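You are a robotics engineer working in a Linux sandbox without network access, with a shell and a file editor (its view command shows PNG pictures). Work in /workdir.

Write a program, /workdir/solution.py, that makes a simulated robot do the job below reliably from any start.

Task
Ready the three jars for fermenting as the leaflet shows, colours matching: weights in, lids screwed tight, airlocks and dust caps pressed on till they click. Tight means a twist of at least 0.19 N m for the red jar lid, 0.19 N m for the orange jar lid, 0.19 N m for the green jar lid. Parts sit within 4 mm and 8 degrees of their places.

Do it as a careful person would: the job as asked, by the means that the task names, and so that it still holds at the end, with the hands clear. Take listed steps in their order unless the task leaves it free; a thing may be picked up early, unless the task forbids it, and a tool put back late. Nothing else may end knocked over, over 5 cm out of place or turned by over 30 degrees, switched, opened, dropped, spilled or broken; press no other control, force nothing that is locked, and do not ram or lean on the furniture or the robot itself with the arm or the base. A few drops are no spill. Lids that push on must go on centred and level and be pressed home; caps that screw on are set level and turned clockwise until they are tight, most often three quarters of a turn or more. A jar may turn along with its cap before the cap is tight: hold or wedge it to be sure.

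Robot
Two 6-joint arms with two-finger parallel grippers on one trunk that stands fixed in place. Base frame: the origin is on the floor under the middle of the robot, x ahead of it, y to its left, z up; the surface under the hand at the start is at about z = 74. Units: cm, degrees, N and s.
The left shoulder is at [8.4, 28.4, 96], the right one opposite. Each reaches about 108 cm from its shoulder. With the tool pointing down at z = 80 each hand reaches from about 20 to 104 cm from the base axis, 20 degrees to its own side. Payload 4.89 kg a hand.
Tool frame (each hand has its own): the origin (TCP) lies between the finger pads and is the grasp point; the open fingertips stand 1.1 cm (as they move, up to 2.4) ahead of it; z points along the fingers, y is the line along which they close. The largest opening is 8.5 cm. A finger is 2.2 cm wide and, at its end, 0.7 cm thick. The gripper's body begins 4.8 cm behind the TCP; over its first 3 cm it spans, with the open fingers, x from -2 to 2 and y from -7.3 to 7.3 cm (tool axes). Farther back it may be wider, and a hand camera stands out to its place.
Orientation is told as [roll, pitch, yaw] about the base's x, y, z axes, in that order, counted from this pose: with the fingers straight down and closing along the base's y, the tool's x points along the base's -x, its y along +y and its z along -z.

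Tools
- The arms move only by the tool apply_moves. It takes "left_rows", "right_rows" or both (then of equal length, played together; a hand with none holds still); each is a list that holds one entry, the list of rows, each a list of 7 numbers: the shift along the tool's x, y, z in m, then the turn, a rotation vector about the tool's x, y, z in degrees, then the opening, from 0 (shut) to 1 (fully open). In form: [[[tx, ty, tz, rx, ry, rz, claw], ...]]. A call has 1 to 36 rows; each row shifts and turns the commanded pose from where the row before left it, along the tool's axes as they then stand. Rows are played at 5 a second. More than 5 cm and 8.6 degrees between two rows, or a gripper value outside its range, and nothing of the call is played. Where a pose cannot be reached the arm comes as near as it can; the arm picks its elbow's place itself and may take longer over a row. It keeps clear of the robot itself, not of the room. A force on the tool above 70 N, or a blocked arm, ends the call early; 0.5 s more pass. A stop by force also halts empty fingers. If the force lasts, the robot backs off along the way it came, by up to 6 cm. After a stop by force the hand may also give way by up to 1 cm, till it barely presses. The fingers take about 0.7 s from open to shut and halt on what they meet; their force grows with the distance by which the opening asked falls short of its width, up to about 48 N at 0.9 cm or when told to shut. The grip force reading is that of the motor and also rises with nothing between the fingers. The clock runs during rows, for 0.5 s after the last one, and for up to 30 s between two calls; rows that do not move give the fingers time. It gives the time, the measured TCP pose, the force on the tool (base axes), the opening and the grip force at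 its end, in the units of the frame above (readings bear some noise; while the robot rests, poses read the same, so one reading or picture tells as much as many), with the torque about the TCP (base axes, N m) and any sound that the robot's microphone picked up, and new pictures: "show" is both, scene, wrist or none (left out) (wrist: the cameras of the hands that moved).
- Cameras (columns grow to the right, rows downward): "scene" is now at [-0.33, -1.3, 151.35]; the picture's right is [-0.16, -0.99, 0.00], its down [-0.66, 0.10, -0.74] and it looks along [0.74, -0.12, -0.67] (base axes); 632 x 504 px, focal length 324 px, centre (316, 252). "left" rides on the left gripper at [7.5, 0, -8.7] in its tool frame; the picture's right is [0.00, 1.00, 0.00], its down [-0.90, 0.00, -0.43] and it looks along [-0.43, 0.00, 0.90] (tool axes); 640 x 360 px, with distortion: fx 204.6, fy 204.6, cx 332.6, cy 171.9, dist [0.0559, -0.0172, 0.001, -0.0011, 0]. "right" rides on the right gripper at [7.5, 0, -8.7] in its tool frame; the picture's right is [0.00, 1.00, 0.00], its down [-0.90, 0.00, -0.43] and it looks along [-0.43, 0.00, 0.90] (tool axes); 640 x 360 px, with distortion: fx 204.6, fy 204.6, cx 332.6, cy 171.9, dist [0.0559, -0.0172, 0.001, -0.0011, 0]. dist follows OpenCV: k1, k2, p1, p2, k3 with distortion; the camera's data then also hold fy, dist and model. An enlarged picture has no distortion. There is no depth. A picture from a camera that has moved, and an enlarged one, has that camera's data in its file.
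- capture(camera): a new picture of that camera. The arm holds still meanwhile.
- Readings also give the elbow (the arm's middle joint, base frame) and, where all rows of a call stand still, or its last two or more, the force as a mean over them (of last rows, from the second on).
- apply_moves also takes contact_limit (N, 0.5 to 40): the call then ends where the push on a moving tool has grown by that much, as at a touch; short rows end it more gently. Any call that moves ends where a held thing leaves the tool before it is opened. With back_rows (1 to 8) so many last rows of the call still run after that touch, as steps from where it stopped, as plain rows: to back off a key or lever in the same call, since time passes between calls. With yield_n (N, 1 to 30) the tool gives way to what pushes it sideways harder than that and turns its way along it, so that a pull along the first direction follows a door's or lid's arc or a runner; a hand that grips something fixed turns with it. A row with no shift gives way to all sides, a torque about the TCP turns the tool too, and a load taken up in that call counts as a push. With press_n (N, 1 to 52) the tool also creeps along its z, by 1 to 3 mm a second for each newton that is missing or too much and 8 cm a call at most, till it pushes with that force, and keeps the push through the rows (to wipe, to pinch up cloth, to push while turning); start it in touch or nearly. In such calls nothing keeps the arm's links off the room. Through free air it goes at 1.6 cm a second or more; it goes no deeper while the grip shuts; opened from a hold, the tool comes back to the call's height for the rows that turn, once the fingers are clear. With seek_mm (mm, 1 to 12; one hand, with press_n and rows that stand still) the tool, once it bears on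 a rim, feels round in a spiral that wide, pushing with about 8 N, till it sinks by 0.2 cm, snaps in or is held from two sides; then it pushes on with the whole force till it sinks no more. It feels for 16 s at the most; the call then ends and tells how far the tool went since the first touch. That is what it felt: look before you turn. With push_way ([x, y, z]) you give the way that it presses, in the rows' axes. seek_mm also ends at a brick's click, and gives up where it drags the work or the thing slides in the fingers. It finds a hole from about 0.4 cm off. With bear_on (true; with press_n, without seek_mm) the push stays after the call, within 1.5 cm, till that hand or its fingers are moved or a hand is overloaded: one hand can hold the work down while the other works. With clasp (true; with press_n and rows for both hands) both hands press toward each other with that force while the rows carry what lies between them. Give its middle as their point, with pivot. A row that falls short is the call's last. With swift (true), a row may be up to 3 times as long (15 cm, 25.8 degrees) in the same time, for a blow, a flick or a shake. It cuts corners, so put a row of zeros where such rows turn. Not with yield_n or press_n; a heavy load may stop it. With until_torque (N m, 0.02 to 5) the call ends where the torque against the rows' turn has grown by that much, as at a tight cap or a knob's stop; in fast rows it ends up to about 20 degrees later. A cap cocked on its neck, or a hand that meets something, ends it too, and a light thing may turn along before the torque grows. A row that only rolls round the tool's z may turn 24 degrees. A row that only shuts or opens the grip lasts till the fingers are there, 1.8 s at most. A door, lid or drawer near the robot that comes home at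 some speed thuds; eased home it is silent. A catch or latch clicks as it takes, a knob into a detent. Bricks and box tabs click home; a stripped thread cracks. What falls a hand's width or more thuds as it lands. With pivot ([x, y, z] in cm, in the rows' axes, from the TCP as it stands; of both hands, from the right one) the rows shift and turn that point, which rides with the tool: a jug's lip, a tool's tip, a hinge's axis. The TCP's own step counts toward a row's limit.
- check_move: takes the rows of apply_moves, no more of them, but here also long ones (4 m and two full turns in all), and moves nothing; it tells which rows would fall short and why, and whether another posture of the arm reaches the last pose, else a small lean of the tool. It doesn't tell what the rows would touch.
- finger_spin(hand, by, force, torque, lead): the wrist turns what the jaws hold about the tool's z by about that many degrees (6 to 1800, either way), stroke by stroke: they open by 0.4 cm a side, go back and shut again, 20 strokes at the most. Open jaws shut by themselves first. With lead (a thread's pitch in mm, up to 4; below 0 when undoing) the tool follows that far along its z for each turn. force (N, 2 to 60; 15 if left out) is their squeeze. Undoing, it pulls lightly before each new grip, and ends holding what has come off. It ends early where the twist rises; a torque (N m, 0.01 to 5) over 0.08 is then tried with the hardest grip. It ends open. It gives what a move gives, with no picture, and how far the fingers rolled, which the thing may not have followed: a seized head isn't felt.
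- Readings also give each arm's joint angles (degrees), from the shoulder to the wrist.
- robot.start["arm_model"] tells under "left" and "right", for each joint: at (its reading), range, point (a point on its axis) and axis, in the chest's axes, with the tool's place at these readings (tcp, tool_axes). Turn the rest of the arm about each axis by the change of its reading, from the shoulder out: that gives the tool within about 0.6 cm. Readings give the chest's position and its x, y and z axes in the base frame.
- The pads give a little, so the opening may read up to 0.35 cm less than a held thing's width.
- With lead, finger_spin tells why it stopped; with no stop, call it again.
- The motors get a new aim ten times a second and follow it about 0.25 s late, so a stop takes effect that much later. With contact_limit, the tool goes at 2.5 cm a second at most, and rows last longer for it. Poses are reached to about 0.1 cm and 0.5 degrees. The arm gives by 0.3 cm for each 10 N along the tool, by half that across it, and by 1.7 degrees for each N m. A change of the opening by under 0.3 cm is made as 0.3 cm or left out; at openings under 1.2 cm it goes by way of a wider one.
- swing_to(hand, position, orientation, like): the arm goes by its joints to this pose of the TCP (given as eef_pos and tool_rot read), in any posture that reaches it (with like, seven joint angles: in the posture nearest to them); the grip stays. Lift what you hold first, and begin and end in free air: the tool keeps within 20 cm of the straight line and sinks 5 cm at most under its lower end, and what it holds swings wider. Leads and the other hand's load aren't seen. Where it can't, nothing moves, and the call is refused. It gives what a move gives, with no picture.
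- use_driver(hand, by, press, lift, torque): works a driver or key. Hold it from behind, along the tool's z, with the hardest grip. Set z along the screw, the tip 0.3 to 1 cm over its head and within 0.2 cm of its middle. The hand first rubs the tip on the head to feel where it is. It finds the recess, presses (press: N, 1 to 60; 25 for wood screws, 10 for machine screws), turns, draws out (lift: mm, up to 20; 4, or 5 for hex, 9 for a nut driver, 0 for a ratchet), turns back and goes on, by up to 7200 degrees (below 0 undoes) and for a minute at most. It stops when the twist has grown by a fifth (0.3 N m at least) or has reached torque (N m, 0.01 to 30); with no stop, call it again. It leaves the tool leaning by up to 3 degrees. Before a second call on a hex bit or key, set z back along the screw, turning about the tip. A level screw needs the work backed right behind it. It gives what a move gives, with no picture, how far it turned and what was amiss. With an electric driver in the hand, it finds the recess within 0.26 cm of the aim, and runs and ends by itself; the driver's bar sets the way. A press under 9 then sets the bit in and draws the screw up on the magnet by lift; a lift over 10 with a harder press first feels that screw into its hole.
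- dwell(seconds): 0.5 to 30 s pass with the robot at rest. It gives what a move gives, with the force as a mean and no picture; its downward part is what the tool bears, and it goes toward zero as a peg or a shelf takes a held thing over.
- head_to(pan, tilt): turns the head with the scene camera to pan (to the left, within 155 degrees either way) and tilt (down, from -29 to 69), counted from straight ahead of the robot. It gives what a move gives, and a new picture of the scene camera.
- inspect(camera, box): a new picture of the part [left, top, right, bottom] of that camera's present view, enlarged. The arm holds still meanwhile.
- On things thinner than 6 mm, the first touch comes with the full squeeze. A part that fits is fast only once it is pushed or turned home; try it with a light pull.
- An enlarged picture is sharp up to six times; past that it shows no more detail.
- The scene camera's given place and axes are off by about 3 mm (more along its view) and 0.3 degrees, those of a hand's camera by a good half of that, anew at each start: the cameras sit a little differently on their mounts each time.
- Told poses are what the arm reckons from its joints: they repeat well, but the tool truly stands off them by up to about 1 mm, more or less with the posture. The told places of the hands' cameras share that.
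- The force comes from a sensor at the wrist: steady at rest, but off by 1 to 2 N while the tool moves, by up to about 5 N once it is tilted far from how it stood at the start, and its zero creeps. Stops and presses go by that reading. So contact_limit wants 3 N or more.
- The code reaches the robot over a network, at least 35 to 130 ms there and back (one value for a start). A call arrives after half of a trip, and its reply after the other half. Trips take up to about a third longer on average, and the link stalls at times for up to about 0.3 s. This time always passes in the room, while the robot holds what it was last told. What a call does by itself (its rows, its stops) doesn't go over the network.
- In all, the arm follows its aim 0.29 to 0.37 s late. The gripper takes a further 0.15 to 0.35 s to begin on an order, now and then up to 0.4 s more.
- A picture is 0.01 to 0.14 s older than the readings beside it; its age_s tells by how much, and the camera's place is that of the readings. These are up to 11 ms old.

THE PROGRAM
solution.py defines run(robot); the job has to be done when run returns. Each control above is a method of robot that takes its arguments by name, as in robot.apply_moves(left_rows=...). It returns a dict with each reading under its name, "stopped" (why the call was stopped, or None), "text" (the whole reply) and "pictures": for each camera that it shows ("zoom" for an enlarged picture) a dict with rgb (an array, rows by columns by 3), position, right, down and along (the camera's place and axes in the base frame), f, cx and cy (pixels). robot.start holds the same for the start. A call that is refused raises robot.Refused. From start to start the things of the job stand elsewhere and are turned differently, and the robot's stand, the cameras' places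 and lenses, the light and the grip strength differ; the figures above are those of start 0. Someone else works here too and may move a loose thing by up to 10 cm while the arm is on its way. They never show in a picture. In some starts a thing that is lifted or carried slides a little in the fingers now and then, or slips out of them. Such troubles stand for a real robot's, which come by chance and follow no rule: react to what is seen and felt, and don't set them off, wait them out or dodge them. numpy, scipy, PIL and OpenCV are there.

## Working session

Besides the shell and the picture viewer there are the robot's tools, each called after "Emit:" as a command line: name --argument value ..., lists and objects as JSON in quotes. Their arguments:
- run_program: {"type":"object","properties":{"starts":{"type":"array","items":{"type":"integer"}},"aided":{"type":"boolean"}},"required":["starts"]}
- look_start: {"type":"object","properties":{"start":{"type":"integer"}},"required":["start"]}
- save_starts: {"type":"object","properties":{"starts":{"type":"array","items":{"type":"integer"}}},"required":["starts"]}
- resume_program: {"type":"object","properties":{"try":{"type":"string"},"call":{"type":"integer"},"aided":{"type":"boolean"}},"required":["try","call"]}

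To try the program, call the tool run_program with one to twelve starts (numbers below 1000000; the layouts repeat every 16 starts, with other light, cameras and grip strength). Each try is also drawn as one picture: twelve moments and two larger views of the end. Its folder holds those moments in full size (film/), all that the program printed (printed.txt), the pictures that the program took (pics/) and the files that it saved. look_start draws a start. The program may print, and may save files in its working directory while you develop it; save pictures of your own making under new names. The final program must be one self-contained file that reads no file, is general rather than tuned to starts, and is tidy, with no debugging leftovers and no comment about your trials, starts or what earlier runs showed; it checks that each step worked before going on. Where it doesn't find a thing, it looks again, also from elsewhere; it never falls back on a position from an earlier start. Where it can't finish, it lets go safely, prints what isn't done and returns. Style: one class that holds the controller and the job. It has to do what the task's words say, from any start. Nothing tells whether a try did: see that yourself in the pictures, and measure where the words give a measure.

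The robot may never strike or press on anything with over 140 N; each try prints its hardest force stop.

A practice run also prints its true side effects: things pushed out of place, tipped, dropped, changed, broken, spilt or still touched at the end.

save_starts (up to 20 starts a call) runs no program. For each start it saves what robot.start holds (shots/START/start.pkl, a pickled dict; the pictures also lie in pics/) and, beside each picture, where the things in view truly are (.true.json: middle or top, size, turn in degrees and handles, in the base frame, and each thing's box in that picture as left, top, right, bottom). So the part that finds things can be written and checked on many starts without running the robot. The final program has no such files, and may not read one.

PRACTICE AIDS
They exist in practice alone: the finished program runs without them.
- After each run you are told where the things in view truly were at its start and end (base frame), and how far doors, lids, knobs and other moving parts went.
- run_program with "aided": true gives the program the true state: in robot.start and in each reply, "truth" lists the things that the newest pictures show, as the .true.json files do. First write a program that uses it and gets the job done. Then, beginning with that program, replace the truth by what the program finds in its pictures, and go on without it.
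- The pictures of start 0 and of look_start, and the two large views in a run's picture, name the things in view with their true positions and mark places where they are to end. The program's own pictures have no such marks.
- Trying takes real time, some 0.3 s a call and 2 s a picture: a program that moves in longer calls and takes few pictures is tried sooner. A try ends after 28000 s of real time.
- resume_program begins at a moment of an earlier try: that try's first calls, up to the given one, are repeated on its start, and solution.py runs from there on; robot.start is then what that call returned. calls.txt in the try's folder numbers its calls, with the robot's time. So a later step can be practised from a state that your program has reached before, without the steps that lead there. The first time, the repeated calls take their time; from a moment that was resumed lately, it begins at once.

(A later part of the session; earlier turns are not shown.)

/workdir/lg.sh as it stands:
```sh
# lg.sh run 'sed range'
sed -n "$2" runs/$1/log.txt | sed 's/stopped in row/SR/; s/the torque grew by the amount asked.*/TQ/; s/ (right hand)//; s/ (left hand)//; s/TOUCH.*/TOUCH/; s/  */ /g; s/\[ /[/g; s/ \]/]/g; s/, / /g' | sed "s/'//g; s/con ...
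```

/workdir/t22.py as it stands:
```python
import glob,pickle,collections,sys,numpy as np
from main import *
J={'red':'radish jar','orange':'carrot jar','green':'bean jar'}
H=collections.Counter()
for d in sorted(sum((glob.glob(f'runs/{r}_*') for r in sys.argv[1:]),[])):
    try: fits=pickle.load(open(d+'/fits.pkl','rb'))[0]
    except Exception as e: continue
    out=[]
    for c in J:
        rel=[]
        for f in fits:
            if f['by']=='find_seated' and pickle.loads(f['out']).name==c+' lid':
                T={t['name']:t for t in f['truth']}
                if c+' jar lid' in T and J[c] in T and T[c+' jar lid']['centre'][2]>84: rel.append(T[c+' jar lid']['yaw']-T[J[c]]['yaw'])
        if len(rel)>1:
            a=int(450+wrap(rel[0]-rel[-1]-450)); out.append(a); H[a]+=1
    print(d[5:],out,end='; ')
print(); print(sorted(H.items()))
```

Emit:
run_program --starts '[90,91,92,93,94,95,96,98,99,100,101,102]' --aided true

```text
start 90: the program ran to its end; ended at 722 s after 358 calls; force stops 0; side effects: none; picture: runs/028_start90/film.png
truly, at the start (base frame, cm): jar holder middle [85.6, -4.4, 75.4], turned -89.0 degrees; radish jar middle [81.5, 31.9, 79.2], turned 137.0 degrees; pickling weight middle [66.7, -1.7, 75.1], turned 55.0 degrees; carrot jar middle [70.6, 19.7, 79.2], turned 125.0 degrees; pickling weight middle [100.0, 25.3, 75.1], turned -119.0 degrees; bean jar middle [86.3, 19.6, 79.2], turned -73.0 degrees; pickling weight middle [66.4, 8.5, 75.1], turned -94.0 degrees; red jar lid middle [70.8, -48.8, 74.9], turned -91.0 degrees; red airlock middle [81.4, -26.3, 75.6], turned 110.0 degrees; red dust cap middle [66.5, -12.4, 74.7], turned -152.0 degrees; orange jar lid middle [97.6, 2.6, 74.9], turned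 111.0 degrees; orange airlock middle [68.0, -31.6, 75.6], turned 170.0 degrees; orange dust cap middle [69.3, -22.7, 74.7], turned -103.0 degrees; green jar lid middle [79.1, -41.4, 74.9], turned 176.0 degrees; green airlock middle [75.8, -6.1, 75.6], turned -9.0 degrees; green dust cap middle [94.7, -17.5, 74.7], turned -133.0 degrees
truly, at the end (base frame, cm): jar holder middle [85.8, -4.4, 75.4], turned -89.0 degrees; radish jar middle [85.8, 4.2, 80.0], turned 177.0 degrees; pickling weight middle [86.0, -12.7, 83.5], turned 47.0 degrees; carrot jar middle [85.9, -4.2, 80.0], turned 43.0 degrees; pickling weight middle [85.9, -4.2, 83.5], turned 159.0 degrees; bean jar middle [86.0, -12.7, 80.0], turned -63.0 degrees; pickling weight middle [85.8, 4.1, 83.5], turned -39.0 degrees; red jar lid middle [85.8, 4.2, 85.0], turned -154.0 degrees; red airlock middle [85.8, 4.2, 88.5], turned 179.0 degrees; red dust cap middle [85.8, 4.2, 91.7], turned -47.0 degrees; orange jar lid middle [85.9, -4.2, 85.0], turned -15.0 degrees; orange airlock middle [85.9, -4.2, 88.5], turned -180.0 degrees; orange dust cap middle [85.9, -4.2, 91.7], turned 152.0 degrees; green jar lid middle [86.0, -12.7, 85.0], turned 36.0 degrees; green airlock middle [86.0, -12.7, 88.5], turned 172.0 degrees; green dust cap middle [86.0, -12.7, 91.7], turned -133.0 degrees
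real 921s cpu 18s mishaps 0 slips 0 {'red': 'jwlac', 'orange': 'jwlac', 'green': 'jwlac'}

start 91: the program ran to its end; ended at 723 s after 358 calls; force stops 0; side effects: none; picture: runs/028_start91/film.png
truly, at the start (base frame, cm): jar holder middle [89.7, -0.7, 75.4], turned -129.0 degrees; radish jar middle [66.7, 18.2, 79.2], turned -73.0 degrees; pickling weight middle [72.2, 7.1, 75.1], turned -92.0 degrees; carrot jar middle [74.8, 36.8, 79.2], turned -101.0 degrees; pickling weight middle [82.9, 24.2, 75.1], turned 2.0 degrees; bean jar middle [96.4, 26.1, 79.2], turned -108.0 degrees; pickling weight middle [94.3, 43.2, 75.1], turned 22.0 degrees; red jar lid middle [79.7, -27.9, 74.9], turned -114.0 degrees; red airlock middle [72.3, -44.5, 75.6], turned 75.0 degrees; red dust cap middle [80.9, 16.9, 74.7], turned -87.0 degrees; orange jar lid middle [103.4, -35.8, 74.9], turned -120.0 degrees; orange airlock middle [92.3, -32.2, 78.1], turned -85.0 degrees; orange dust cap middle [80.1, -40.9, 74.7], turned 157.0 degrees; green jar lid middle [72.0, -54.2, 74.9], turned 158.0 degrees; green airlock middle [91.1, -49.3, 75.6], turned 122.0 degrees; green dust cap middle [70.4, -19.9, 74.7], turned -39.0 degrees
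truly, at the end (base frame, cm): jar holder middle [84.5, -3.6, 75.4], turned -103.0 degrees; radish jar middle [86.5, 4.8, 80.0], turned -34.0 degrees; pickling weight middle [82.8, -11.7, 83.5], turned -105.0 degrees; carrot jar middle [84.6, -3.5, 80.0], turned 99.0 degrees; pickling weight middle [86.5, 4.8, 83.5], turned 41.0 degrees; bean jar middle [82.8, -11.8, 80.0], turned 165.0 degrees; pickling weight middle [84.7, -3.5, 83.5], turned -50.0 degrees; red jar lid middle [86.5, 4.8, 85.0], turned 171.0 degrees; red airlock middle [86.5, 4.8, 88.5], turned 165.0 degrees; red dust cap middle [86.5, 4.8, 91.7], turned 28.0 degrees; orange jar lid middle [84.6, -3.5, 85.0], turned 143.0 degrees; orange airlock middle [84.6, -3.5, 88.5], turned -86.0 degrees; orange dust cap middle [84.6, -3.5, 91.7], turned 81.0 degrees; green jar lid middle [82.8, -11.8, 85.0], turned 58.0 degrees; green airlock middle [82.8, -11.8, 88.5], turned 180.0 degrees; green dust cap middle [82.8, -11.8, 91.7], turned -39.0 degrees
real 924s cpu 20s mishaps 1 slips 0 {'red': 'jwlac', 'orange': 'jwlac', 'green': 'jwlac'}

start 92: the program ran to its end; ended at 779 s after 391 calls; force stops 0; side effects: none; picture: runs/028_start92/film.png
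truly, at the start (base frame, cm): jar holder middle [87.0, -15.0, 75.4], turned -90.0 degrees; radish jar middle [74.1, 3.4, 79.2], turned 61.0 degrees; pickling weight middle [66.9, -5.3, 75.1], turned 100.0 degrees; carrot jar middle [85.3, 3.0, 79.2], turned 104.0 degrees; pickling weight middle [94.8, 2.9, 75.1], turned 2.0 degrees; bean jar middle [74.8, 13.1, 79.2], turned 149.0 degrees; pickling weight middle [84.1, 21.6, 75.1], turned 96.0 degrees; red jar lid middle [79.2, -44.2, 74.9], turned -110.0 degrees; red airlock middle [72.4, -32.9, 75.6], turned 178.0 degrees; red dust cap middle [98.7, -10.8, 74.7], turned -12.0 degrees; orange jar lid middle [74.7, -19.9, 74.9], turned 164.0 degrees; orange airlock middle [97.8, -46.9, 75.6], turned -155.0 degrees; orange dust cap middle [96.6, -22.5, 74.7], turned -65.0 degrees; green jar lid middle [66.3, -23.3, 74.9], turned -172.0 degrees; green airlock middle [69.3, -43.3, 75.6], turned -16.0 degrees; green dust cap middle [73.9, -8.1, 74.7], turned 104.0 degrees
truly, at the end (base frame, cm): jar holder middle [87.2, -15.0, 75.4], turned -90.0 degrees; radish jar middle [87.3, -6.3, 80.0], turned -30.0 degrees; pickling weight middle [87.3, -23.4, 83.5], turned 58.0 degrees; carrot jar middle [87.4, -14.8, 80.0], turned 162.0 degrees; pickling weight middle [87.3, -6.3, 83.5], turned -130.0 degrees; bean jar middle [87.4, -23.3, 80.0], turned 63.0 degrees; pickling weight middle [87.4, -14.8, 83.5], turned 80.0 degrees; red jar lid middle [87.3, -6.3, 85.0], turned -108.0 degrees; red airlock middle [87.3, -6.3, 88.5], turned -180.0 degrees; red dust cap middle [87.3, -6.3, 91.7], turned -13.0 degrees; orange jar lid middle [87.4, -14.8, 85.0], turned 104.0 degrees; orange airlock middle [87.4, -14.8,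 88.5], turned 87.0 degrees; orange dust cap middle [87.4, -14.8, 91.7], turned -110.0 degrees; green jar lid middle [87.4, -23.3, 85.0], turned 10.0 degrees; green airlock middle [87.4, -23.3, 88.5], turned 180.0 degrees; green dust cap middle [87.4, -23.3, 91.7], turned 104.0 degrees
real 981s cpu 20s mishaps 1 slips 0 {'red': 'jwlac', 'orange': 'jwlac', 'green': 'jwlac'}

start 93: the program ran to its end; ended at 751 s after 358 calls; force stops 0; side effects: none; picture: runs/028_start93/film.png
truly, at the start (base frame, cm): jar holder middle [87.0, -15.0, 75.4], turned -90.0 degrees; radish jar middle [94.8, 16.1, 79.2], turned 21.0 degrees; pickling weight middle [71.7, -2.9, 75.1], turned -136.0 degrees; carrot jar middle [72.3, 20.4, 79.2], turned -8.0 degrees; pickling weight middle [82.3, 5.8, 75.1], turned -87.0 degrees; bean jar middle [85.9, 14.6, 79.2], turned -124.0 degrees; pickling weight middle [74.0, 32.2, 75.1], turned 16.0 degrees; red jar lid middle [90.3, -57.1, 74.9], turned -5.0 degrees; red airlock middle [105.8, -53.9, 75.6], turned 169.0 degrees; red dust cap middle [67.7, -32.2, 74.7], turned 180.0 degrees; orange jar lid middle [75.7, -30.6, 74.9], turned 119.0 degrees; orange airlock middle [70.3, -41.0, 75.6], turned 84.0 degrees; orange dust cap middle [77.1, -16.3, 74.7], turned 75.0 degrees; green jar lid middle [82.3, -45.3, 74.9], turned -27.0 degrees; green airlock middle [96.4, -18.1, 75.6], turned -44.0 degrees; green dust cap middle [68.7, -10.9, 74.7], turned 159.0 degrees
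truly, at the end (base frame, cm): jar holder middle [87.2, -14.9, 75.4], turned -90.0 degrees; radish jar middle [87.5, -6.3, 80.0], turned -84.0 degrees; pickling weight middle [87.3, -23.3, 83.5], turned 167.0 degrees; carrot jar middle [87.4, -14.8, 80.0], turned -10.0 degrees; pickling weight middle [87.4, -14.7, 83.5], turned -119.0 degrees; bean jar middle [87.4, -23.3, 80.0], turned -136.0 degrees; pickling weight middle [87.5, -6.2, 83.5], turned -135.0 degrees; red jar lid middle [87.5, -6.3, 85.0], turned 12.0 degrees; red airlock middle [87.5, -6.3, 88.5], turned -180.0 degrees; red dust cap middle [87.5, -6.3, 91.7], turned -180.0 degrees; orange jar lid middle [87.4, -14.8, 85.0], turned 43.0 degrees; orange airlock middle [87.4, -14.8, 88.5], turned -180.0 degrees; orange dust cap middle [87.4, -14.8, 91.7], turned 45.0 degrees; green jar lid middle [87.4, -23.3, 85.0], turned 138.0 degrees; green airlock middle [87.4, -23.3, 88.5], turned 157.0 degrees; green dust cap middle [87.4, -23.3, 91.7], turned 158.0 degrees
real 988s cpu 18s mishaps 1 slips 0 {'red': 'jwlac', 'orange': 'jwlac', 'green': 'jwlac'}

start 94: the program ran to its end; ended at 689 s after 367 calls; force stops 0; side effects: none; picture: runs/028_start94/film.png
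truly, at the start (base frame, cm): jar holder middle [88.6, -24.0, 75.4], turned -89.0 degrees; radish jar middle [73.6, 10.5, 79.2], turned 37.0 degrees; pickling weight middle [97.8, -35.4, 75.1], turned -64.0 degrees; carrot jar middle [84.3, 2.6, 79.2], turned -136.0 degrees; pickling weight middle [66.9, -9.6, 75.1], turned -75.0 degrees; bean jar middle [76.7, -14.9, 79.2], turned -19.0 degrees; pickling weight middle [93.5, -2.2, 75.1], turned -93.0 degrees; red jar lid middle [67.1, -73.7, 74.9], turned 93.0 degrees; red airlock middle [82.1, -61.3, 75.6], turned -175.0 degrees; red dust cap middle [98.9, -12.0, 74.7], turned 82.0 degrees; orange jar lid middle [82.0, -52.4, 74.9], turned 109.0 degrees; orange airlock middle [67.7, -50.9, 75.6], turned 134.0 degrees; orange dust cap middle [69.4, -38.0, 74.7], turned 127.0 degrees; green jar lid middle [72.1, -63.6, 74.9], turned 1.0 degrees; green airlock middle [68.2, -23.7, 75.6], turned 170.0 degrees; green dust cap middle [68.1, -30.2, 74.7], turned 60.0 degrees
truly, at the end (base frame, cm): jar holder middle [88.9, -23.9, 75.4], turned -90.0 degrees; radish jar middle [89.0, -15.3, 80.0], turned 18.0 degrees; carrot jar middle [89.1, -23.8, 80.0], turned 171.0 degrees; pickling weight middle [89.1, -32.3, 83.5], turned -117.0 degrees; bean jar middle [89.2, -32.3, 80.0], turned -61.0 degrees; pickling weight middle [89.1, -23.8, 83.5], turned -130.0 degrees; red jar lid middle [89.0, -15.3, 85.0], turned 78.0 degrees; red airlock middle [89.0, -15.3, 88.5], turned 180.0 degrees; red dust cap middle [89.0, -15.3, 91.7], turned -83.0 degrees; orange jar lid middle [89.1, -23.8, 85.0], turned -1.0 degrees; orange airlock middle [89.1, -23.8, 88.5], turned 180.0 degrees; orange dust cap middle [89.1, -23.8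, 91.7], turned 82.0 degrees; green jar lid middle [89.2, -32.3, 85.0], turned -178.0 degrees; green airlock middle [89.2, -32.3, 88.5], turned 180.0 degrees; green dust cap middle [89.2, -32.3, 91.7], turned 104.0 degrees
real 931s cpu 16s mishaps 0 slips 0 {'red': 'jwlac', 'orange': 'jwlac', 'green': 'jwlac'}

start 95: the program ran to its end; ended at 698 s after 363 calls; force stops 0; side effects: none; picture: runs/028_start95/film.png
truly, at the start (base frame, cm): jar holder middle [87.0, 5.0, 75.4], turned -90.0 degrees; radish jar middle [82.5, 24.4, 79.2], turned 129.0 degrees; pickling weight middle [68.2, 33.2, 75.1], turned 17.0 degrees; carrot jar middle [92.7, 33.8, 79.2], turned -39.0 degrees; pickling weight middle [71.8, 13.1, 75.1], turned -44.0 degrees; bean jar middle [96.3, 17.6, 79.2], turned -180.0 degrees; pickling weight middle [75.4, 34.1, 75.1], turned 146.0 degrees; red jar lid middle [78.0, -27.9, 74.9], turned -27.0 degrees; red airlock middle [72.7, -15.2, 75.6], turned -124.0 degrees; red dust cap middle [71.2, 21.3, 74.7], turned 2.0 degrees; orange jar lid middle [78.0, -0.4, 74.9], turned -174.0 degrees; orange airlock middle [95.5, -5.9, 75.6], turned -57.0 degrees; orange dust cap middle [72.0, -36.2, 74.7], turned -141.0 degrees; green jar lid middle [68.0, -24.3, 74.9], turned 14.0 degrees; green airlock middle [79.0, -40.1, 75.6], turned -87.0 degrees; green dust cap middle [69.1, 0.7, 74.7], turned -3.0 degrees
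truly, at the end (base frame, cm): jar holder middle [86.7, 5.0, 75.4], turned -96.0 degrees; radish jar middle [87.8, 13.6, 80.0], turned 92.0 degrees; pickling weight middle [87.9, 13.6, 83.5], turned 40.0 degrees; carrot jar middle [86.8, 5.1, 80.0], turned 120.0 degrees; pickling weight middle [85.9, -3.4, 83.5], turned -104.0 degrees; bean jar middle [85.9, -3.3, 80.0], turned 90.0 degrees; pickling weight middle [86.8, 5.0, 83.5], turned -155.0 degrees; red jar lid middle [87.8, 13.6, 85.0], turned -154.0 degrees; red airlock middle [87.8, 13.6, 88.5], turned 180.0 degrees; red dust cap middle [87.8, 13.6, 91.7], turned 91.0 degrees; orange jar lid middle [86.8, 5.1, 85.0], turned 39.0 degrees; orange airlock middle [86.8, 5.1, 88.5], turned -170.0 degrees; orange dust cap middle [86.8, 5.1, 91.7], turned 84.0 degrees; green jar lid middle [85.9, -3.3, 85.0], turned -179.0 degrees; green airlock middle [85.9, -3.3, 88.5], turned -180.0 degrees; green dust cap middle [85.9, -3.3, 91.7], turned -3.0 degrees
real 907s cpu 23s mishaps 0 slips 0 {'red': 'jwlac', 'orange': 'jwlac', 'green': 'jwlac'}

start 96: the program ran to its end; ended at 656 s after 339 calls; force stops 0; side effects: none; picture: runs/028_start96/film.png
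truly, at the start (base frame, cm): jar holder middle [80.0, -9.7, 75.4], turned 6.0 degrees; radish jar middle [105.0, 14.6, 79.2], turned -58.0 degrees; pickling weight middle [70.2, 7.5, 75.1], turned -159.0 degrees; carrot jar middle [83.2, 24.8, 79.2], turned -118.0 degrees; pickling weight middle [91.8, 12.2, 75.1], turned -121.0 degrees; bean jar middle [68.3, 18.0, 79.2], turned 80.0 degrees; pickling weight middle [69.8, 31.4, 75.1], turned -76.0 degrees; red jar lid middle [71.0, -54.6, 74.9], turned 180.0 degrees; red airlock middle [74.7, -23.5, 75.6], turned 126.0 degrees; red dust cap middle [101.2, 6.1, 74.7], turned -79.0 degrees; orange jar lid middle [74.5, -42.5, 74.9], turned -17.0 degrees; orange airlock middle [89.3, -59.1, 75.6], turned -64.0 degrees; orange dust cap middle [86.6, 1.4, 74.7], turned 50.0 degrees; green jar lid middle [67.6, -33.1, 74.9], turned 126.0 degrees; green airlock middle [93.0, -22.0, 75.6], turned -109.0 degrees; green dust cap middle [76.9, -31.8, 74.7], turned -9.0 degrees
truly, at the end (base frame, cm): jar holder middle [80.2, -9.6, 75.4], turned 6.0 degrees; radish jar middle [71.8, -10.4, 80.0], turned -79.0 degrees; pickling weight middle [71.9, -10.4, 83.5], turned 119.0 degrees; carrot jar middle [80.3, -9.5, 80.0], turned -47.0 degrees; pickling weight middle [88.8, -8.8, 83.5], turned 138.0 degrees; bean jar middle [88.7, -8.6, 80.0], turned 41.0 degrees; pickling weight middle [80.3, -9.5, 83.5], turned -21.0 degrees; red jar lid middle [71.8, -10.4, 85.0], turned 59.0 degrees; red airlock middle [71.8, -10.4, 88.5], turned 180.0 degrees; red dust cap middle [71.8, -10.4, 91.7], turned -64.0 degrees; orange jar lid middle [80.3, -9.5, 85.0], turned -121.0 degrees; orange airlock middle [80.3, -9.5, 88.5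], turned -135.0 degrees; orange dust cap middle [80.3, -9.5, 91.7], turned 80.0 degrees; green jar lid middle [88.7, -8.6, 85.0], turned -91.0 degrees; green airlock middle [88.7, -8.6, 88.5], turned -180.0 degrees; green dust cap middle [88.7, -8.6, 91.7], turned -9.0 degrees
real 844s cpu 14s mishaps 0 slips 0 {'red': 'jwlac', 'orange': 'jwlac', 'green': 'jwlac'}

start 98: the program ran to its end; ended at 1041 s after 528 calls; force stops 0; side effects: none; picture: runs/028_start98/film.png
truly, at the start (base frame, cm): jar holder middle [86.0, -11.0, 75.4], turned -88.0 degrees; radish jar middle [90.5, 37.1, 79.2], turned -107.0 degrees; pickling weight middle [95.7, 9.6, 75.1], turned 44.0 degrees; carrot jar middle [93.0, 20.3, 79.2], turned -133.0 degrees; pickling weight middle [69.1, 13.1, 75.1], turned -27.0 degrees; bean jar middle [83.6, 21.4, 79.2], turned 116.0 degrees; pickling weight middle [71.3, 24.0, 75.1], turned 47.0 degrees; red jar lid middle [67.5, -45.0, 74.9], turned 40.0 degrees; red airlock middle [95.4, -7.1, 75.6], turned -121.0 degrees; red dust cap middle [65.6, -14.2, 74.7], turned 175.0 degrees; orange jar lid middle [80.8, -32.0, 74.9], turned -115.0 degrees; orange airlock middle [71.8, -36.0, 75.6], turned -179.0 degrees; orange dust cap middle [73.2, -11.3, 74.7], turned -173.0 degrees; green jar lid middle [86.4, -54.8, 74.9], turned -68.0 degrees; green airlock middle [99.9, -45.3, 75.6], turned 156.0 degrees; green dust cap middle [76.2, 4.0, 74.7], turned 131.0 degrees
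truly, at the end (base frame, cm): jar holder middle [86.6, -10.7, 75.4], turned -89.0 degrees; radish jar middle [86.7, -2.1, 80.0], turned -130.0 degrees; pickling weight middle [86.7, -2.1, 83.5], turned -114.0 degrees; carrot jar middle [86.7, -10.6, 80.0], turned 146.0 degrees; pickling weight middle [86.8, -19.1, 83.5], turned -76.0 degrees; bean jar middle [86.8, -19.1, 80.0], turned 37.0 degrees; pickling weight middle [86.8, -10.6, 83.5], turned 11.0 degrees; red jar lid middle [86.7, -2.1, 85.0], turned 20.0 degrees; red airlock middle [86.7, -2.1, 88.5], turned -173.0 degrees; red dust cap middle [86.7, -2.0, 91.8], turned 171.0 degrees; orange jar lid middle [86.7, -10.6, 85.0], turned 178.0 degrees; orange airlock middle [86.7, -10.6, 88.5], turned 178.0 degrees; orange dust cap middle [86.7, -10.6, 91.7], turned 125.0 degrees; green jar lid middle [86.8, -19.1, 85.0], turned 81.0 degrees; green airlock middle [86.8, -19.1, 88.5], turned -166.0 degrees; green dust cap middle [86.8, -19.1, 91.7], turned 130.0 degrees
Giving up: the red cap isn't fast yet. Not done: red cap.
real 1310s cpu 24s mishaps 14 slips 0 {'red': 'jwlac!', 'orange': 'jwlac', 'green': 'jwlac'}

start 99: the program ran to its end; ended at 664 s after 362 calls; force stops 0; side effects: none; picture: runs/028_start99/film.png
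truly, at the start (base frame, cm): jar holder middle [86.7, -19.6, 75.4], turned -85.0 degrees; radish jar middle [105.6, 12.5, 79.2], turned 159.0 degrees; pickling weight middle [65.1, -23.8, 75.1], turned 93.0 degrees; carrot jar middle [89.8, 22.4, 79.2], turned -71.0 degrees; pickling weight middle [63.8, -10.2, 75.1], turned -179.0 degrees; bean jar middle [74.2, -20.7, 79.2], turned -44.0 degrees; pickling weight middle [82.5, 7.7, 75.1], turned -165.0 degrees; red jar lid middle [82.0, -55.8, 74.9], turned -15.0 degrees; red airlock middle [73.2, -64.8, 75.6], turned -25.0 degrees; red dust cap middle [75.5, 11.4, 74.7], turned -94.0 degrees; orange jar lid middle [95.6, -68.3, 74.9], turned -22.0 degrees; orange airlock middle [80.6, -30.6, 75.6], turned -121.0 degrees; orange dust cap middle [78.1, -36.7, 74.7], turned -1.0 degrees; green jar lid middle [98.1, -40.4, 74.9], turned -171.0 degrees; green airlock middle [97.5, -27.8, 75.6], turned -78.0 degrees; green dust cap middle [65.8, -36.7, 74.7], turned 157.0 degrees
truly, at the end (base frame, cm): jar holder middle [86.9, -19.5, 75.4], turned -85.0 degrees; radish jar middle [86.4, -10.9, 80.0], turned 67.0 degrees; pickling weight middle [87.8, -27.8, 83.5], turned 60.0 degrees; carrot jar middle [87.1, -19.4, 80.0], turned -160.0 degrees; pickling weight middle [87.1, -19.4, 83.5], turned 137.0 degrees; bean jar middle [87.8, -27.8, 80.0], turned -77.0 degrees; pickling weight middle [86.4, -10.9, 83.5], turned 150.0 degrees; red jar lid middle [86.4, -10.9, 85.0], turned -88.0 degrees; red airlock middle [86.4, -10.9, 88.5], turned -180.0 degrees; red dust cap middle [86.4, -10.9, 91.7], turned -170.0 degrees; orange jar lid middle [87.1, -19.4, 85.0], turned 177.0 degrees; orange airlock middle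 [87.1, -19.4, 88.5], turned -168.0 degrees; orange dust cap middle [87.1, -19.4, 91.7], turned 2.0 degrees; green jar lid middle [87.8, -27.8, 85.0], turned 24.0 degrees; green airlock middle [87.8, -27.8, 88.5], turned -157.0 degrees; green dust cap middle [87.8, -27.8, 91.7], turned 156.0 degrees
real 897s cpu 14s mishaps 1 slips 0 {'red': 'jwlac', 'orange': 'jwlac', 'green': 'jwlac'}

start 100: the program ran to its end; ended at 611 s after 317 calls; force stops 0; side effects: none; picture: runs/028_start100/film.png
truly, at the start (base frame, cm): jar holder middle [87.8, -12.9, 75.4], turned 102.0 degrees; radish jar middle [87.0, 10.5, 79.2], turned 140.0 degrees; pickling weight middle [70.2, -11.0, 75.1], turned -144.0 degrees; carrot jar middle [93.6, 33.5, 79.2], turned 8.0 degrees; pickling weight middle [68.1, 2.1, 75.1], turned 22.0 degrees; bean jar middle [77.8, 30.1, 79.2], turned 74.0 degrees; pickling weight middle [69.1, 20.9, 75.1], turned -96.0 degrees; red jar lid middle [71.4, -48.3, 74.9], turned 122.0 degrees; red airlock middle [99.3, -41.7, 75.6], turned -133.0 degrees; red dust cap middle [70.4, -17.9, 74.7], turned 167.0 degrees; orange jar lid middle [70.2, -35.2, 74.9], turned -35.0 degrees; orange airlock middle [91.9, -58.2, 75.6], turned 145.0 degrees; orange dust cap middle [66.9, -27.1, 74.7], turned -88.0 degrees; green jar lid middle [82.5, -54.1, 74.9], turned 102.0 degrees; green airlock middle [96.6, -49.6, 75.6], turned -14.0 degrees; green dust cap middle [81.3, -35.0, 74.7], turned 2.0 degrees
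truly, at the end (base frame, cm): jar holder middle [87.9, -12.8, 75.4], turned 101.0 degrees; radish jar middle [89.7, -20.9, 80.0], turned 95.0 degrees; pickling weight middle [86.5, -4.3, 83.5], turned 122.0 degrees; carrot jar middle [88.1, -12.6, 80.0], turned -68.0 degrees; pickling weight middle [89.8, -20.9, 83.5], turned -24.0 degrees; bean jar middle [86.4, -4.3, 80.0], turned 56.0 degrees; pickling weight middle [88.0, -12.6, 83.5], turned -143.0 degrees; red jar lid middle [89.7, -20.9, 85.0], turned -25.0 degrees; red airlock middle [89.7, -20.9, 88.5], turned -180.0 degrees; red dust cap middle [89.7, -20.9, 91.7], turned 73.0 degrees; orange jar lid middle [88.1, -12.6, 85.0], turned -157.0 degrees; orange airlock middle [88.1, -12.6, 88.5], turned 180.0 degrees; orange dust cap middle [88.1, -12.6, 91.7], turned 152.0 degrees; green jar lid middle [86.4, -4.3, 85.0], turned 117.0 degrees; green airlock middle [86.4, -4.3, 88.5], turned -175.0 degrees; green dust cap middle [86.4, -4.3, 91.7], turned 1.0 degrees
real 788s cpu 14s mishaps 0 slips 0 {'red': 'jwlac', 'orange': 'jwlac', 'green': 'jwlac'}

start 101: the program ran to its end; ended at 734 s after 384 calls; force stops 0; side effects: none; picture: runs/028_start101/film.png
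truly, at the start (base frame, cm): jar holder middle [86.3, -16.3, 75.4], turned -89.0 degrees; radish jar middle [70.2, -10.4, 79.2], turned -38.0 degrees; pickling weight middle [97.6, -2.9, 75.1], turned 13.0 degrees; carrot jar middle [69.2, 3.6, 79.2], turned -105.0 degrees; pickling weight middle [82.8, 11.2, 75.1], turned -138.0 degrees; bean jar middle [75.6, 23.7, 79.2], turned -176.0 degrees; pickling weight middle [91.6, 25.7, 75.1], turned 135.0 degrees; red jar lid middle [97.8, -39.9, 74.9], turned 64.0 degrees; red airlock middle [76.6, -52.8, 75.6], turned 147.0 degrees; red dust cap middle [73.7, -21.5, 74.7], turned 29.0 degrees; orange jar lid middle [68.0, -44.0, 74.9], turned -42.0 degrees; orange airlock middle [99.4, -49.8, 75.6], turned 115.0 degrees; orange dust cap middle [66.4, -21.1, 74.7], turned 39.0 degrees; green jar lid middle [82.0, -39.2, 74.9], turned -94.0 degrees; green airlock middle [71.9, -30.3, 75.6], turned -78.0 degrees; green dust cap middle [95.8, -27.6, 74.7], turned 158.0 degrees
truly, at the end (base frame, cm): jar holder middle [86.5, -16.2, 75.4], turned -89.0 degrees; radish jar middle [86.6, -7.6, 80.0], turned -46.0 degrees; pickling weight middle [86.6, -7.6, 83.5], turned -69.0 degrees; carrot jar middle [86.6, -16.1, 80.0], turned -130.0 degrees; pickling weight middle [86.7, -24.6, 83.5], turned -174.0 degrees; bean jar middle [86.7, -24.6, 80.0], turned 145.0 degrees; pickling weight middle [86.7, -16.1, 83.5], turned 110.0 degrees; red jar lid middle [86.6, -7.6, 85.0], turned -30.0 degrees; red airlock middle [86.6, -7.6, 88.5], turned -180.0 degrees; red dust cap middle [86.6, -7.6, 91.7], turned -91.0 degrees; orange jar lid middle [86.6, -16.1, 85.0], turned -109.0 degrees; orange airlock middle [86.6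, -16.1, 88.5], turned -180.0 degrees; orange dust cap middle [86.6, -16.1, 91.7], turned -6.0 degrees; green jar lid middle [86.7, -24.6, 85.0], turned 94.0 degrees; green airlock middle [86.7, -24.6, 88.5], turned -179.0 degrees; green dust cap middle [86.7, -24.6, 91.7], turned 129.0 degrees
real 952s cpu 18s mishaps 1 slips 0 {'red': 'jwlac', 'orange': 'jwlac', 'green': 'jwlac'}

start 102: the program ran to its end; ended at 757 s after 364 calls; force stops 0; side effects: none; picture: runs/028_start102/film.png
truly, at the start (base frame, cm): jar holder middle [91.6, -5.1, 75.4], turned -92.0 degrees; radish jar middle [94.7, 28.4, 79.2], turned -12.0 degrees; pickling weight middle [81.4, 20.3, 75.1], turned -7.0 degrees; carrot jar middle [94.0, 18.5, 79.2], turned -9.0 degrees; pickling weight middle [67.7, 38.0, 75.1], turned -167.0 degrees; bean jar middle [76.6, 12.7, 79.2], turned 144.0 degrees; pickling weight middle [73.0, 27.5, 75.1], turned 41.0 degrees; red jar lid middle [77.6, -10.7, 74.9], turned 152.0 degrees; red airlock middle [82.3, -35.5, 75.6], turned 95.0 degrees; red dust cap middle [86.3, 13.5, 74.7], turned 138.0 degrees; orange jar lid middle [74.2, -39.0, 74.9], turned -105.0 degrees; orange airlock middle [74.3, -50.9, 75.6], turned 156.0 degrees; orange dust cap middle [70.1, -1.5, 74.7], turned 96.0 degrees; green jar lid middle [83.5, -51.1, 74.9], turned 95.0 degrees; green airlock middle [96.9, -37.8, 75.6], turned 73.0 degrees; green dust cap middle [82.6, -1.5, 74.7], turned -90.0 degrees
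truly, at the end (base frame, cm): jar holder middle [86.7, -5.2, 75.4], turned -86.0 degrees; radish jar middle [86.3, 3.1, 80.0], turned -5.0 degrees; pickling weight middle [86.9, -4.9, 83.5], turned -168.0 degrees; carrot jar middle [86.9, -5.1, 80.0], turned -94.0 degrees; pickling weight middle [86.3, 3.1, 83.5], turned -99.0 degrees; bean jar middle [87.5, -13.8, 80.0], turned 129.0 degrees; pickling weight middle [87.4, -13.9, 83.5], turned -3.0 degrees; red jar lid middle [86.3, 3.1, 85.0], turned 107.0 degrees; red airlock middle [86.3, 3.1, 88.5], turned -179.0 degrees; red dust cap middle [86.3, 3.1, 91.7], turned -162.0 degrees; orange jar lid middle [86.9, -5.1, 85.0], turned -82.0 degrees; orange airlock middle [86.9, -5.1, 88.5], turned -164.0 degrees; orange dust cap middle [86.9, -5.1, 91.7], turned 95.0 degrees; green jar lid middle [87.5, -13.8, 85.0], turned -45.0 degrees; green airlock middle [87.5, -13.8, 88.5], turned -170.0 degrees; green dust cap middle [87.5, -13.8, 91.7], turned -165.0 degrees
real 954s cpu 21s mishaps 0 slips 0 {'red': 'jwlac', 'orange': 'jwlac', 'green': 'jwlac'}
```

```bash
cd /workdir; python t22.py 028; n=$(grep -n "MOUNT red cap" runs/028_start98/log.txt | cut -d: -f1); ./lg.sh 028_start98 "$n,$((n+52))p" 170; grep -n "snap" runs/028_start98/log.txt | cut -c1-200
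```

```text
028_start100 [450, 449, 445]; 028_start101 [449, 446, 450]; 028_start102 [444, 446, 442]; 028_start90 [446, 448, 447]; 028_start91 [444, 448, 448]; 028_start92 [449, 449, 450]; 028_start93 [445, 449, 450]; 028_start94 [450, 448, 449]; 028_start95 [447, 446, 448]; 028_start96 [445, 446, 449]; 028_start98 [446, 449, 449]; 028_start99 [450, 446, 446]; 
[(442, 1), (444, 2), (445, 3), (446, 8), (447, 2), (448, 5), (449, 9), (450, 6)]
MOUNT red cap red
 #352 t720.6 travel r n15 [88.76 -2.31 96.95 0.28 15.2] F [-0.4 0.0 1.5] M [0.01 0.0 -0.01] w 3.89 41.7 
 fit169 z83 check_load red cap q0.75 d[0.02 -0.01 -0.] err [-0.04 -0. 0.02] tilt 0.4/0 prior err [-0.06 0. 0.02] tilt 0.4/0
 fit170 z83 check_load red cap q0.83 d[-0.08 -0.01 0.11] err [-0.13 -0. 0.13] tilt 2.4/0 prior err [-0.06 0. 0.02] tilt 0.4/0
 fit171 z83 check_load red cap q0.83 d[-0.07 -0.01 0.11] err [-0.13 -0.01 0.13] tilt 2.4/0 prior err [-0.06 0. 0.02] tilt 0.4/0
 fit172 z83 find_seat red airlock q0.84 d[-0.09 0.05 -0.01] err [-0. 0.04 -0.06] tilt 0.0/0 
 #354 t722.4 glide r n4 [85.68 -2.24 95.28 -0.28 15.] F [-0.1 -0.7 1.8] M [0.11 0.04 0.04] w 3.89 41.5 
 #355 t725.3 insert r n12 [85.72 -2.26 93.79 -0.25 15.] F [-0.2 -0.7 2.7] M [0.1 0.04 0.05] w 3.89 41.9 {cl: 3.5} SR 12: TOUCH
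 #356 t726.8 press r n4 [85.73 -2.24 93.76 -0.22 15.4] F [-1.3 -1.4 16.0] M [0.08 0.07 0.05] w 3.89 41.3 {press_n: 17} 
 #357 t728.4 press r n4 [85.75 -2.21 93.74 -0.22 15.7] F [-1.7 -1.9 22.1] M [0.08 0.03 0.06] w 3.89 41.7 {press_n: 22} 
 #358 t729.9 press r n4 [85.76 -2.21 93.74 -0.29 15.9] F [-2.4 -2.5 26.6] M [0.11 0.02 0.05] w 3.89 42.2 {press_n: 27} 
 #359 t731.2 press r n3 [85.76 -2.23 93.78 -0.25 15.2] F [-0.7 -1.1 5.4] M [0.1 0.0 0.06] w 3.89 41.7 {press_n: 3} 
 #360 t733.2 grip r n4 [85.74 -2.24 93.58 -0.25 15.2] F [0.2 -0.5 1.6] M [0.1 0.08 0.04] w 5.36 0.1 heard: snap
 #361 t734.8 glide r n4 [85.8 -2.28 97.74 -0.25 15.2] F [-0.2 -0.8 0.9] M [0.13 0.0 0.03] w 5.36 0.0 
 fit173 z84 find_seated red cap q0.91 d[0.02 0.01 -0.02] err [-0.08 0.05 -0.02] tilt 0.0/0 
ADVANCE cap call 362
 #363 t736.7 travel r n5 [85.72 -2.24 97.81 0.13 9.8] F [-0.3 -0.8 1.2] M [0.13 -0.02 0.01] w 2.76 0.0 
 #364 t740.1 glide r n15 [85.65 -2.22 94.93 0.12 9.7] F [-0.2 -1.1 3.3] M [0.16 -0.01 0.02] w 2.76 0.0 {cl: 4} SR 14: TOUCH
 #365 t742.3 press r n4 [85.67 -2.18 94.87 0.05 10.3] F [-2.5 -2.3 27.6] M [0.02 0.21 0.02] w 2.71 10.9 {press_n: 30} 
 #366 t743.9 press r n4 [85.65 -2.17 94.86 0.05 10.5] F [-3.0 -2.8 40.3] M [0.0 0.27 0.01] w 2.71 11.3 {press_n: 40} 
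 #367 t745.4 press r n4 [85.65 -2.16 94.85 0.06 10.8] F [-3.9 -3.6 51.7] M [0.01 0.36 0.02] w 2.71 10.8 {press_n: 52} 
 #368 t747.0 press r n4 [85.66 -2.16 94.85 0.06 10.8] F [-3.8 -3.4 51.6] M [-0.01 0.35 0.01] w 2.71 10.9 {press_n: 52} 
 #369 t748.3 press r n3 [85.68 -2.21 94.94 0.13 9.9] F [-0.6 -1.6 11.7] M [0.03 0.12 0.01] w 2.55 4.9 {press_n: 3} 
 #370 t749.4 glide r n3 [85.67 -2.21 97.5 0.13 9.7] F [-0.3 -1.0 0.6] M [0.17 -0.03 0.01] w 2.76 0.0 SR 3: the held thing left the tool; the commanded pose is now the mea
 fit174 z85 find_seated red cap q0.89 d[0.08 0.05 -0.01] err [-0.03 0.09 -0.01] tilt 0.0/0 
PRINT Trying again: the red cap isnt fast yet.
 #372 t754.5 travel r n21 [47.98 -57.96 108.01 0.1 0.2] F [0.1 -0.4 0.5] M [0.05 0.01 0.01] w 2.76 0.0 
ADVANCE cap call 375
 #376 t759.8 travel r n21 [85.86 -2.33 97.64 -0.32 9.7] F [-0.5 -1.1 1.4] M [0.16 -0.07 0.03] w 2.76 0.0 
 #377 t763.1 glide r n15 [85.75 -2.21 94.95 0. 10.1] F [-0.2 -0.9 2.2] M [0.14 0.0 0.02] w 2.76 0.4 {cl: 4} SR 14: TOUCH
 #378 t765.3 press r n4 [85.75 -2.2 94.87 -0.04 10.6] F [-1.8 -2.6 28.1] M [0.13 0.19 0.02] w 2.71 11.1 {press_n: 30} 
 #379 t766.9 press r n4 [85.75 -2.19 94.85 -0.03 10.8] F [-2.5 -3.0 39.0] M [0.11 0.29 0.01] w 2.71 11.1 {press_n: 40} 
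 #380 t768.4 press r n4 [85.75 -2.21 94.84 -0. 11.1] F [-3.8 -2.2 51.2] M [0.07 0.34 0.0] w 2.71 10.6 {press_n: 52} 
 #381 t769.9 press r n4 [85.76 -2.18 94.84 -0.02 11.1] F [-4.0 -3.5 51.6] M [0.05 0.33 -0.01] w 2.71 10.7 {press_n: 52} 
 #382 t771.3 press r n3 [85.81 -2.21 94.94 -0.05 10.2] F [-1.7 -1.3 10.7] M [0.13 0.11 0.03] w 2.55 4.4 {press_n: 3} 
 #383 t772.4 glide r n3 [85.8 -2.22 97.32 -0.05 10.] F [-0.6 -0.8 0.9] M [0.12 -0.07 0.03] w 2.76 0.0 SR 3: the held thing left the tool; the commanded pose is now the me
 fit175 z89 find_seated red cap q0.89 d[0.1 0.04 -0.] err [-0.1 -0.02 -0.] tilt 0.0/0 
PRINT Trying again: the red cap isnt fast yet.
 #385 t777.4 travel r n21 [48.04 -58.03 108.08 0. -0.1] F [-0.5 -0.6 1.0] M [0.07 -0.1 0.0] w 2.76 0.1 
ADVANCE cap call 388
 #389 t782.9 travel r n21 [85.74 -2.18 97.75 -0.12 10.1] F [-0.1 -1.1 1.5] M [0.17 0.0 0.03] w 2.76 0.0 
 #390 t786.3 glide r n15 [85.77 -2.19 94.94 -0.12 10.1] F [0.3 -0.5 2.7] M [0.08 0.08 0.03] w 2.76 0.0 {cl: 4} SR 14: TOUCH
 #391 t788.6 press r n4 [85.77 -2.18 94.66 -0.06 10.3] F [-0.4 -2.6 24.3] M [0.05 0.22 0.04] w 3.96 3.8 {press_n: 30} 
 #392 t790.1 press r n4 [85.77 -2.14 94.85 -0.05 10.4] F [-3.1 -2.9 40.6] M [0.07 0.28 0.03] w 2.69 12.2 {press_n: 40} 
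 #393 t791.6 press r n4 [85.77 -2.13 94.84 -0.14 10.6] F [-3.8 -3.4 52.2] M [-0.01 0.37 0.02] w 2.69 12.4 {press_n: 52} 
 #394 t793.2 press r n4 [85.77 -2.13 94.84 -0.14 10.7] F [-3.7 -3.3 52.2] M [0.01 0.36 0.01] w 2.69 12.6 {press_n: 52} 
 #395 t794.5 press r n3 [85.79 -2.18 94.93 -0.1 9.8] F [-0.5 -1.8 11.8] M [0.12 0.08 0.03] w 2.53 4.6 {press_n: 3} 
 #396 t795.6 glide r n3 [85.76 -2.18 97.51 -0.1 10.1] F [-0.3 -0.4 0.8] M [0.08 -0.04 0.03] w 2.69 0.0 SR 3: the held thing left the tool; the commanded pose is now the m
 fit176 z93 find_seated red cap q0.90 d[0.15 0.06 -0.01] err [-0.05 0. -0.01] tilt 0.0/0 
PRINT Trying again: the red cap isnt fast yet.
 #398 t800.7 travel r n21 [48.04 -58.06 108.02 0.2 0.2] F [0.0 -0.6 1.0] M [0.06 -0.01 0.02] w 2.69 0.1 
ADVANCE cap call 401
 #402 t806.0 travel r n21 [85.89 -2.22 97.57 -0.18 9.6] F [0.3 -0.7 1.0] M [0.1 0.04 0.03] w 2.69 0.0 
376:  #265 t560.6 press r n4 [ 86.36 -10.75  94.27  -0.3    0.8 ] F [-1.8, -2.4, 39.3] M [0.02, 0.05, -0.01] w 2.23 11.4 {'press_n': 40} heard: snap
403:  #284 t595.5 press r n4 [ 85.57 -19.49  90.46  14.93  45.8 ] F [1.4, -2.2, 26.3] M [0.17, 0.31, 0.17] w 3.2 42.0 {'press_n': 27} heard: snap
431:  #304 t636.1 press l n4 [85.1  -2.28 90.49  0.18 45.9 ] F [1.8, -1.8, 25.8] M [0.14, -0.23, 0.19] w 3.15 41.9 {'press_n': 27} heard: snap
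456:  #321 t670.5 press r n4 [ 86.41 -19.29  93.5    0.3    0.5 ] F [0.0, -1.2, 14.9] M [0.07, -0.1, 0.08] w 3.89 41.9 {'press_n': 17} heard: snap
483:  #340 t700.2 press r n4 [ 86.32 -10.65  93.5  -59.9    0.5 ] F [-3.6, -1.0, 26.1] M [-0.05, 0.04, 0.08] w 3.89 41.2 {'press_n': 27} heard: snap
511:  #360 t733.2 grip r n4 [85.74 -2.24 93.58 -0.25 15.2 ] F [0.2, -0.5, 1.6] M [0.1, 0.08, 0.04] w 5.36 0.1  heard: snap
```

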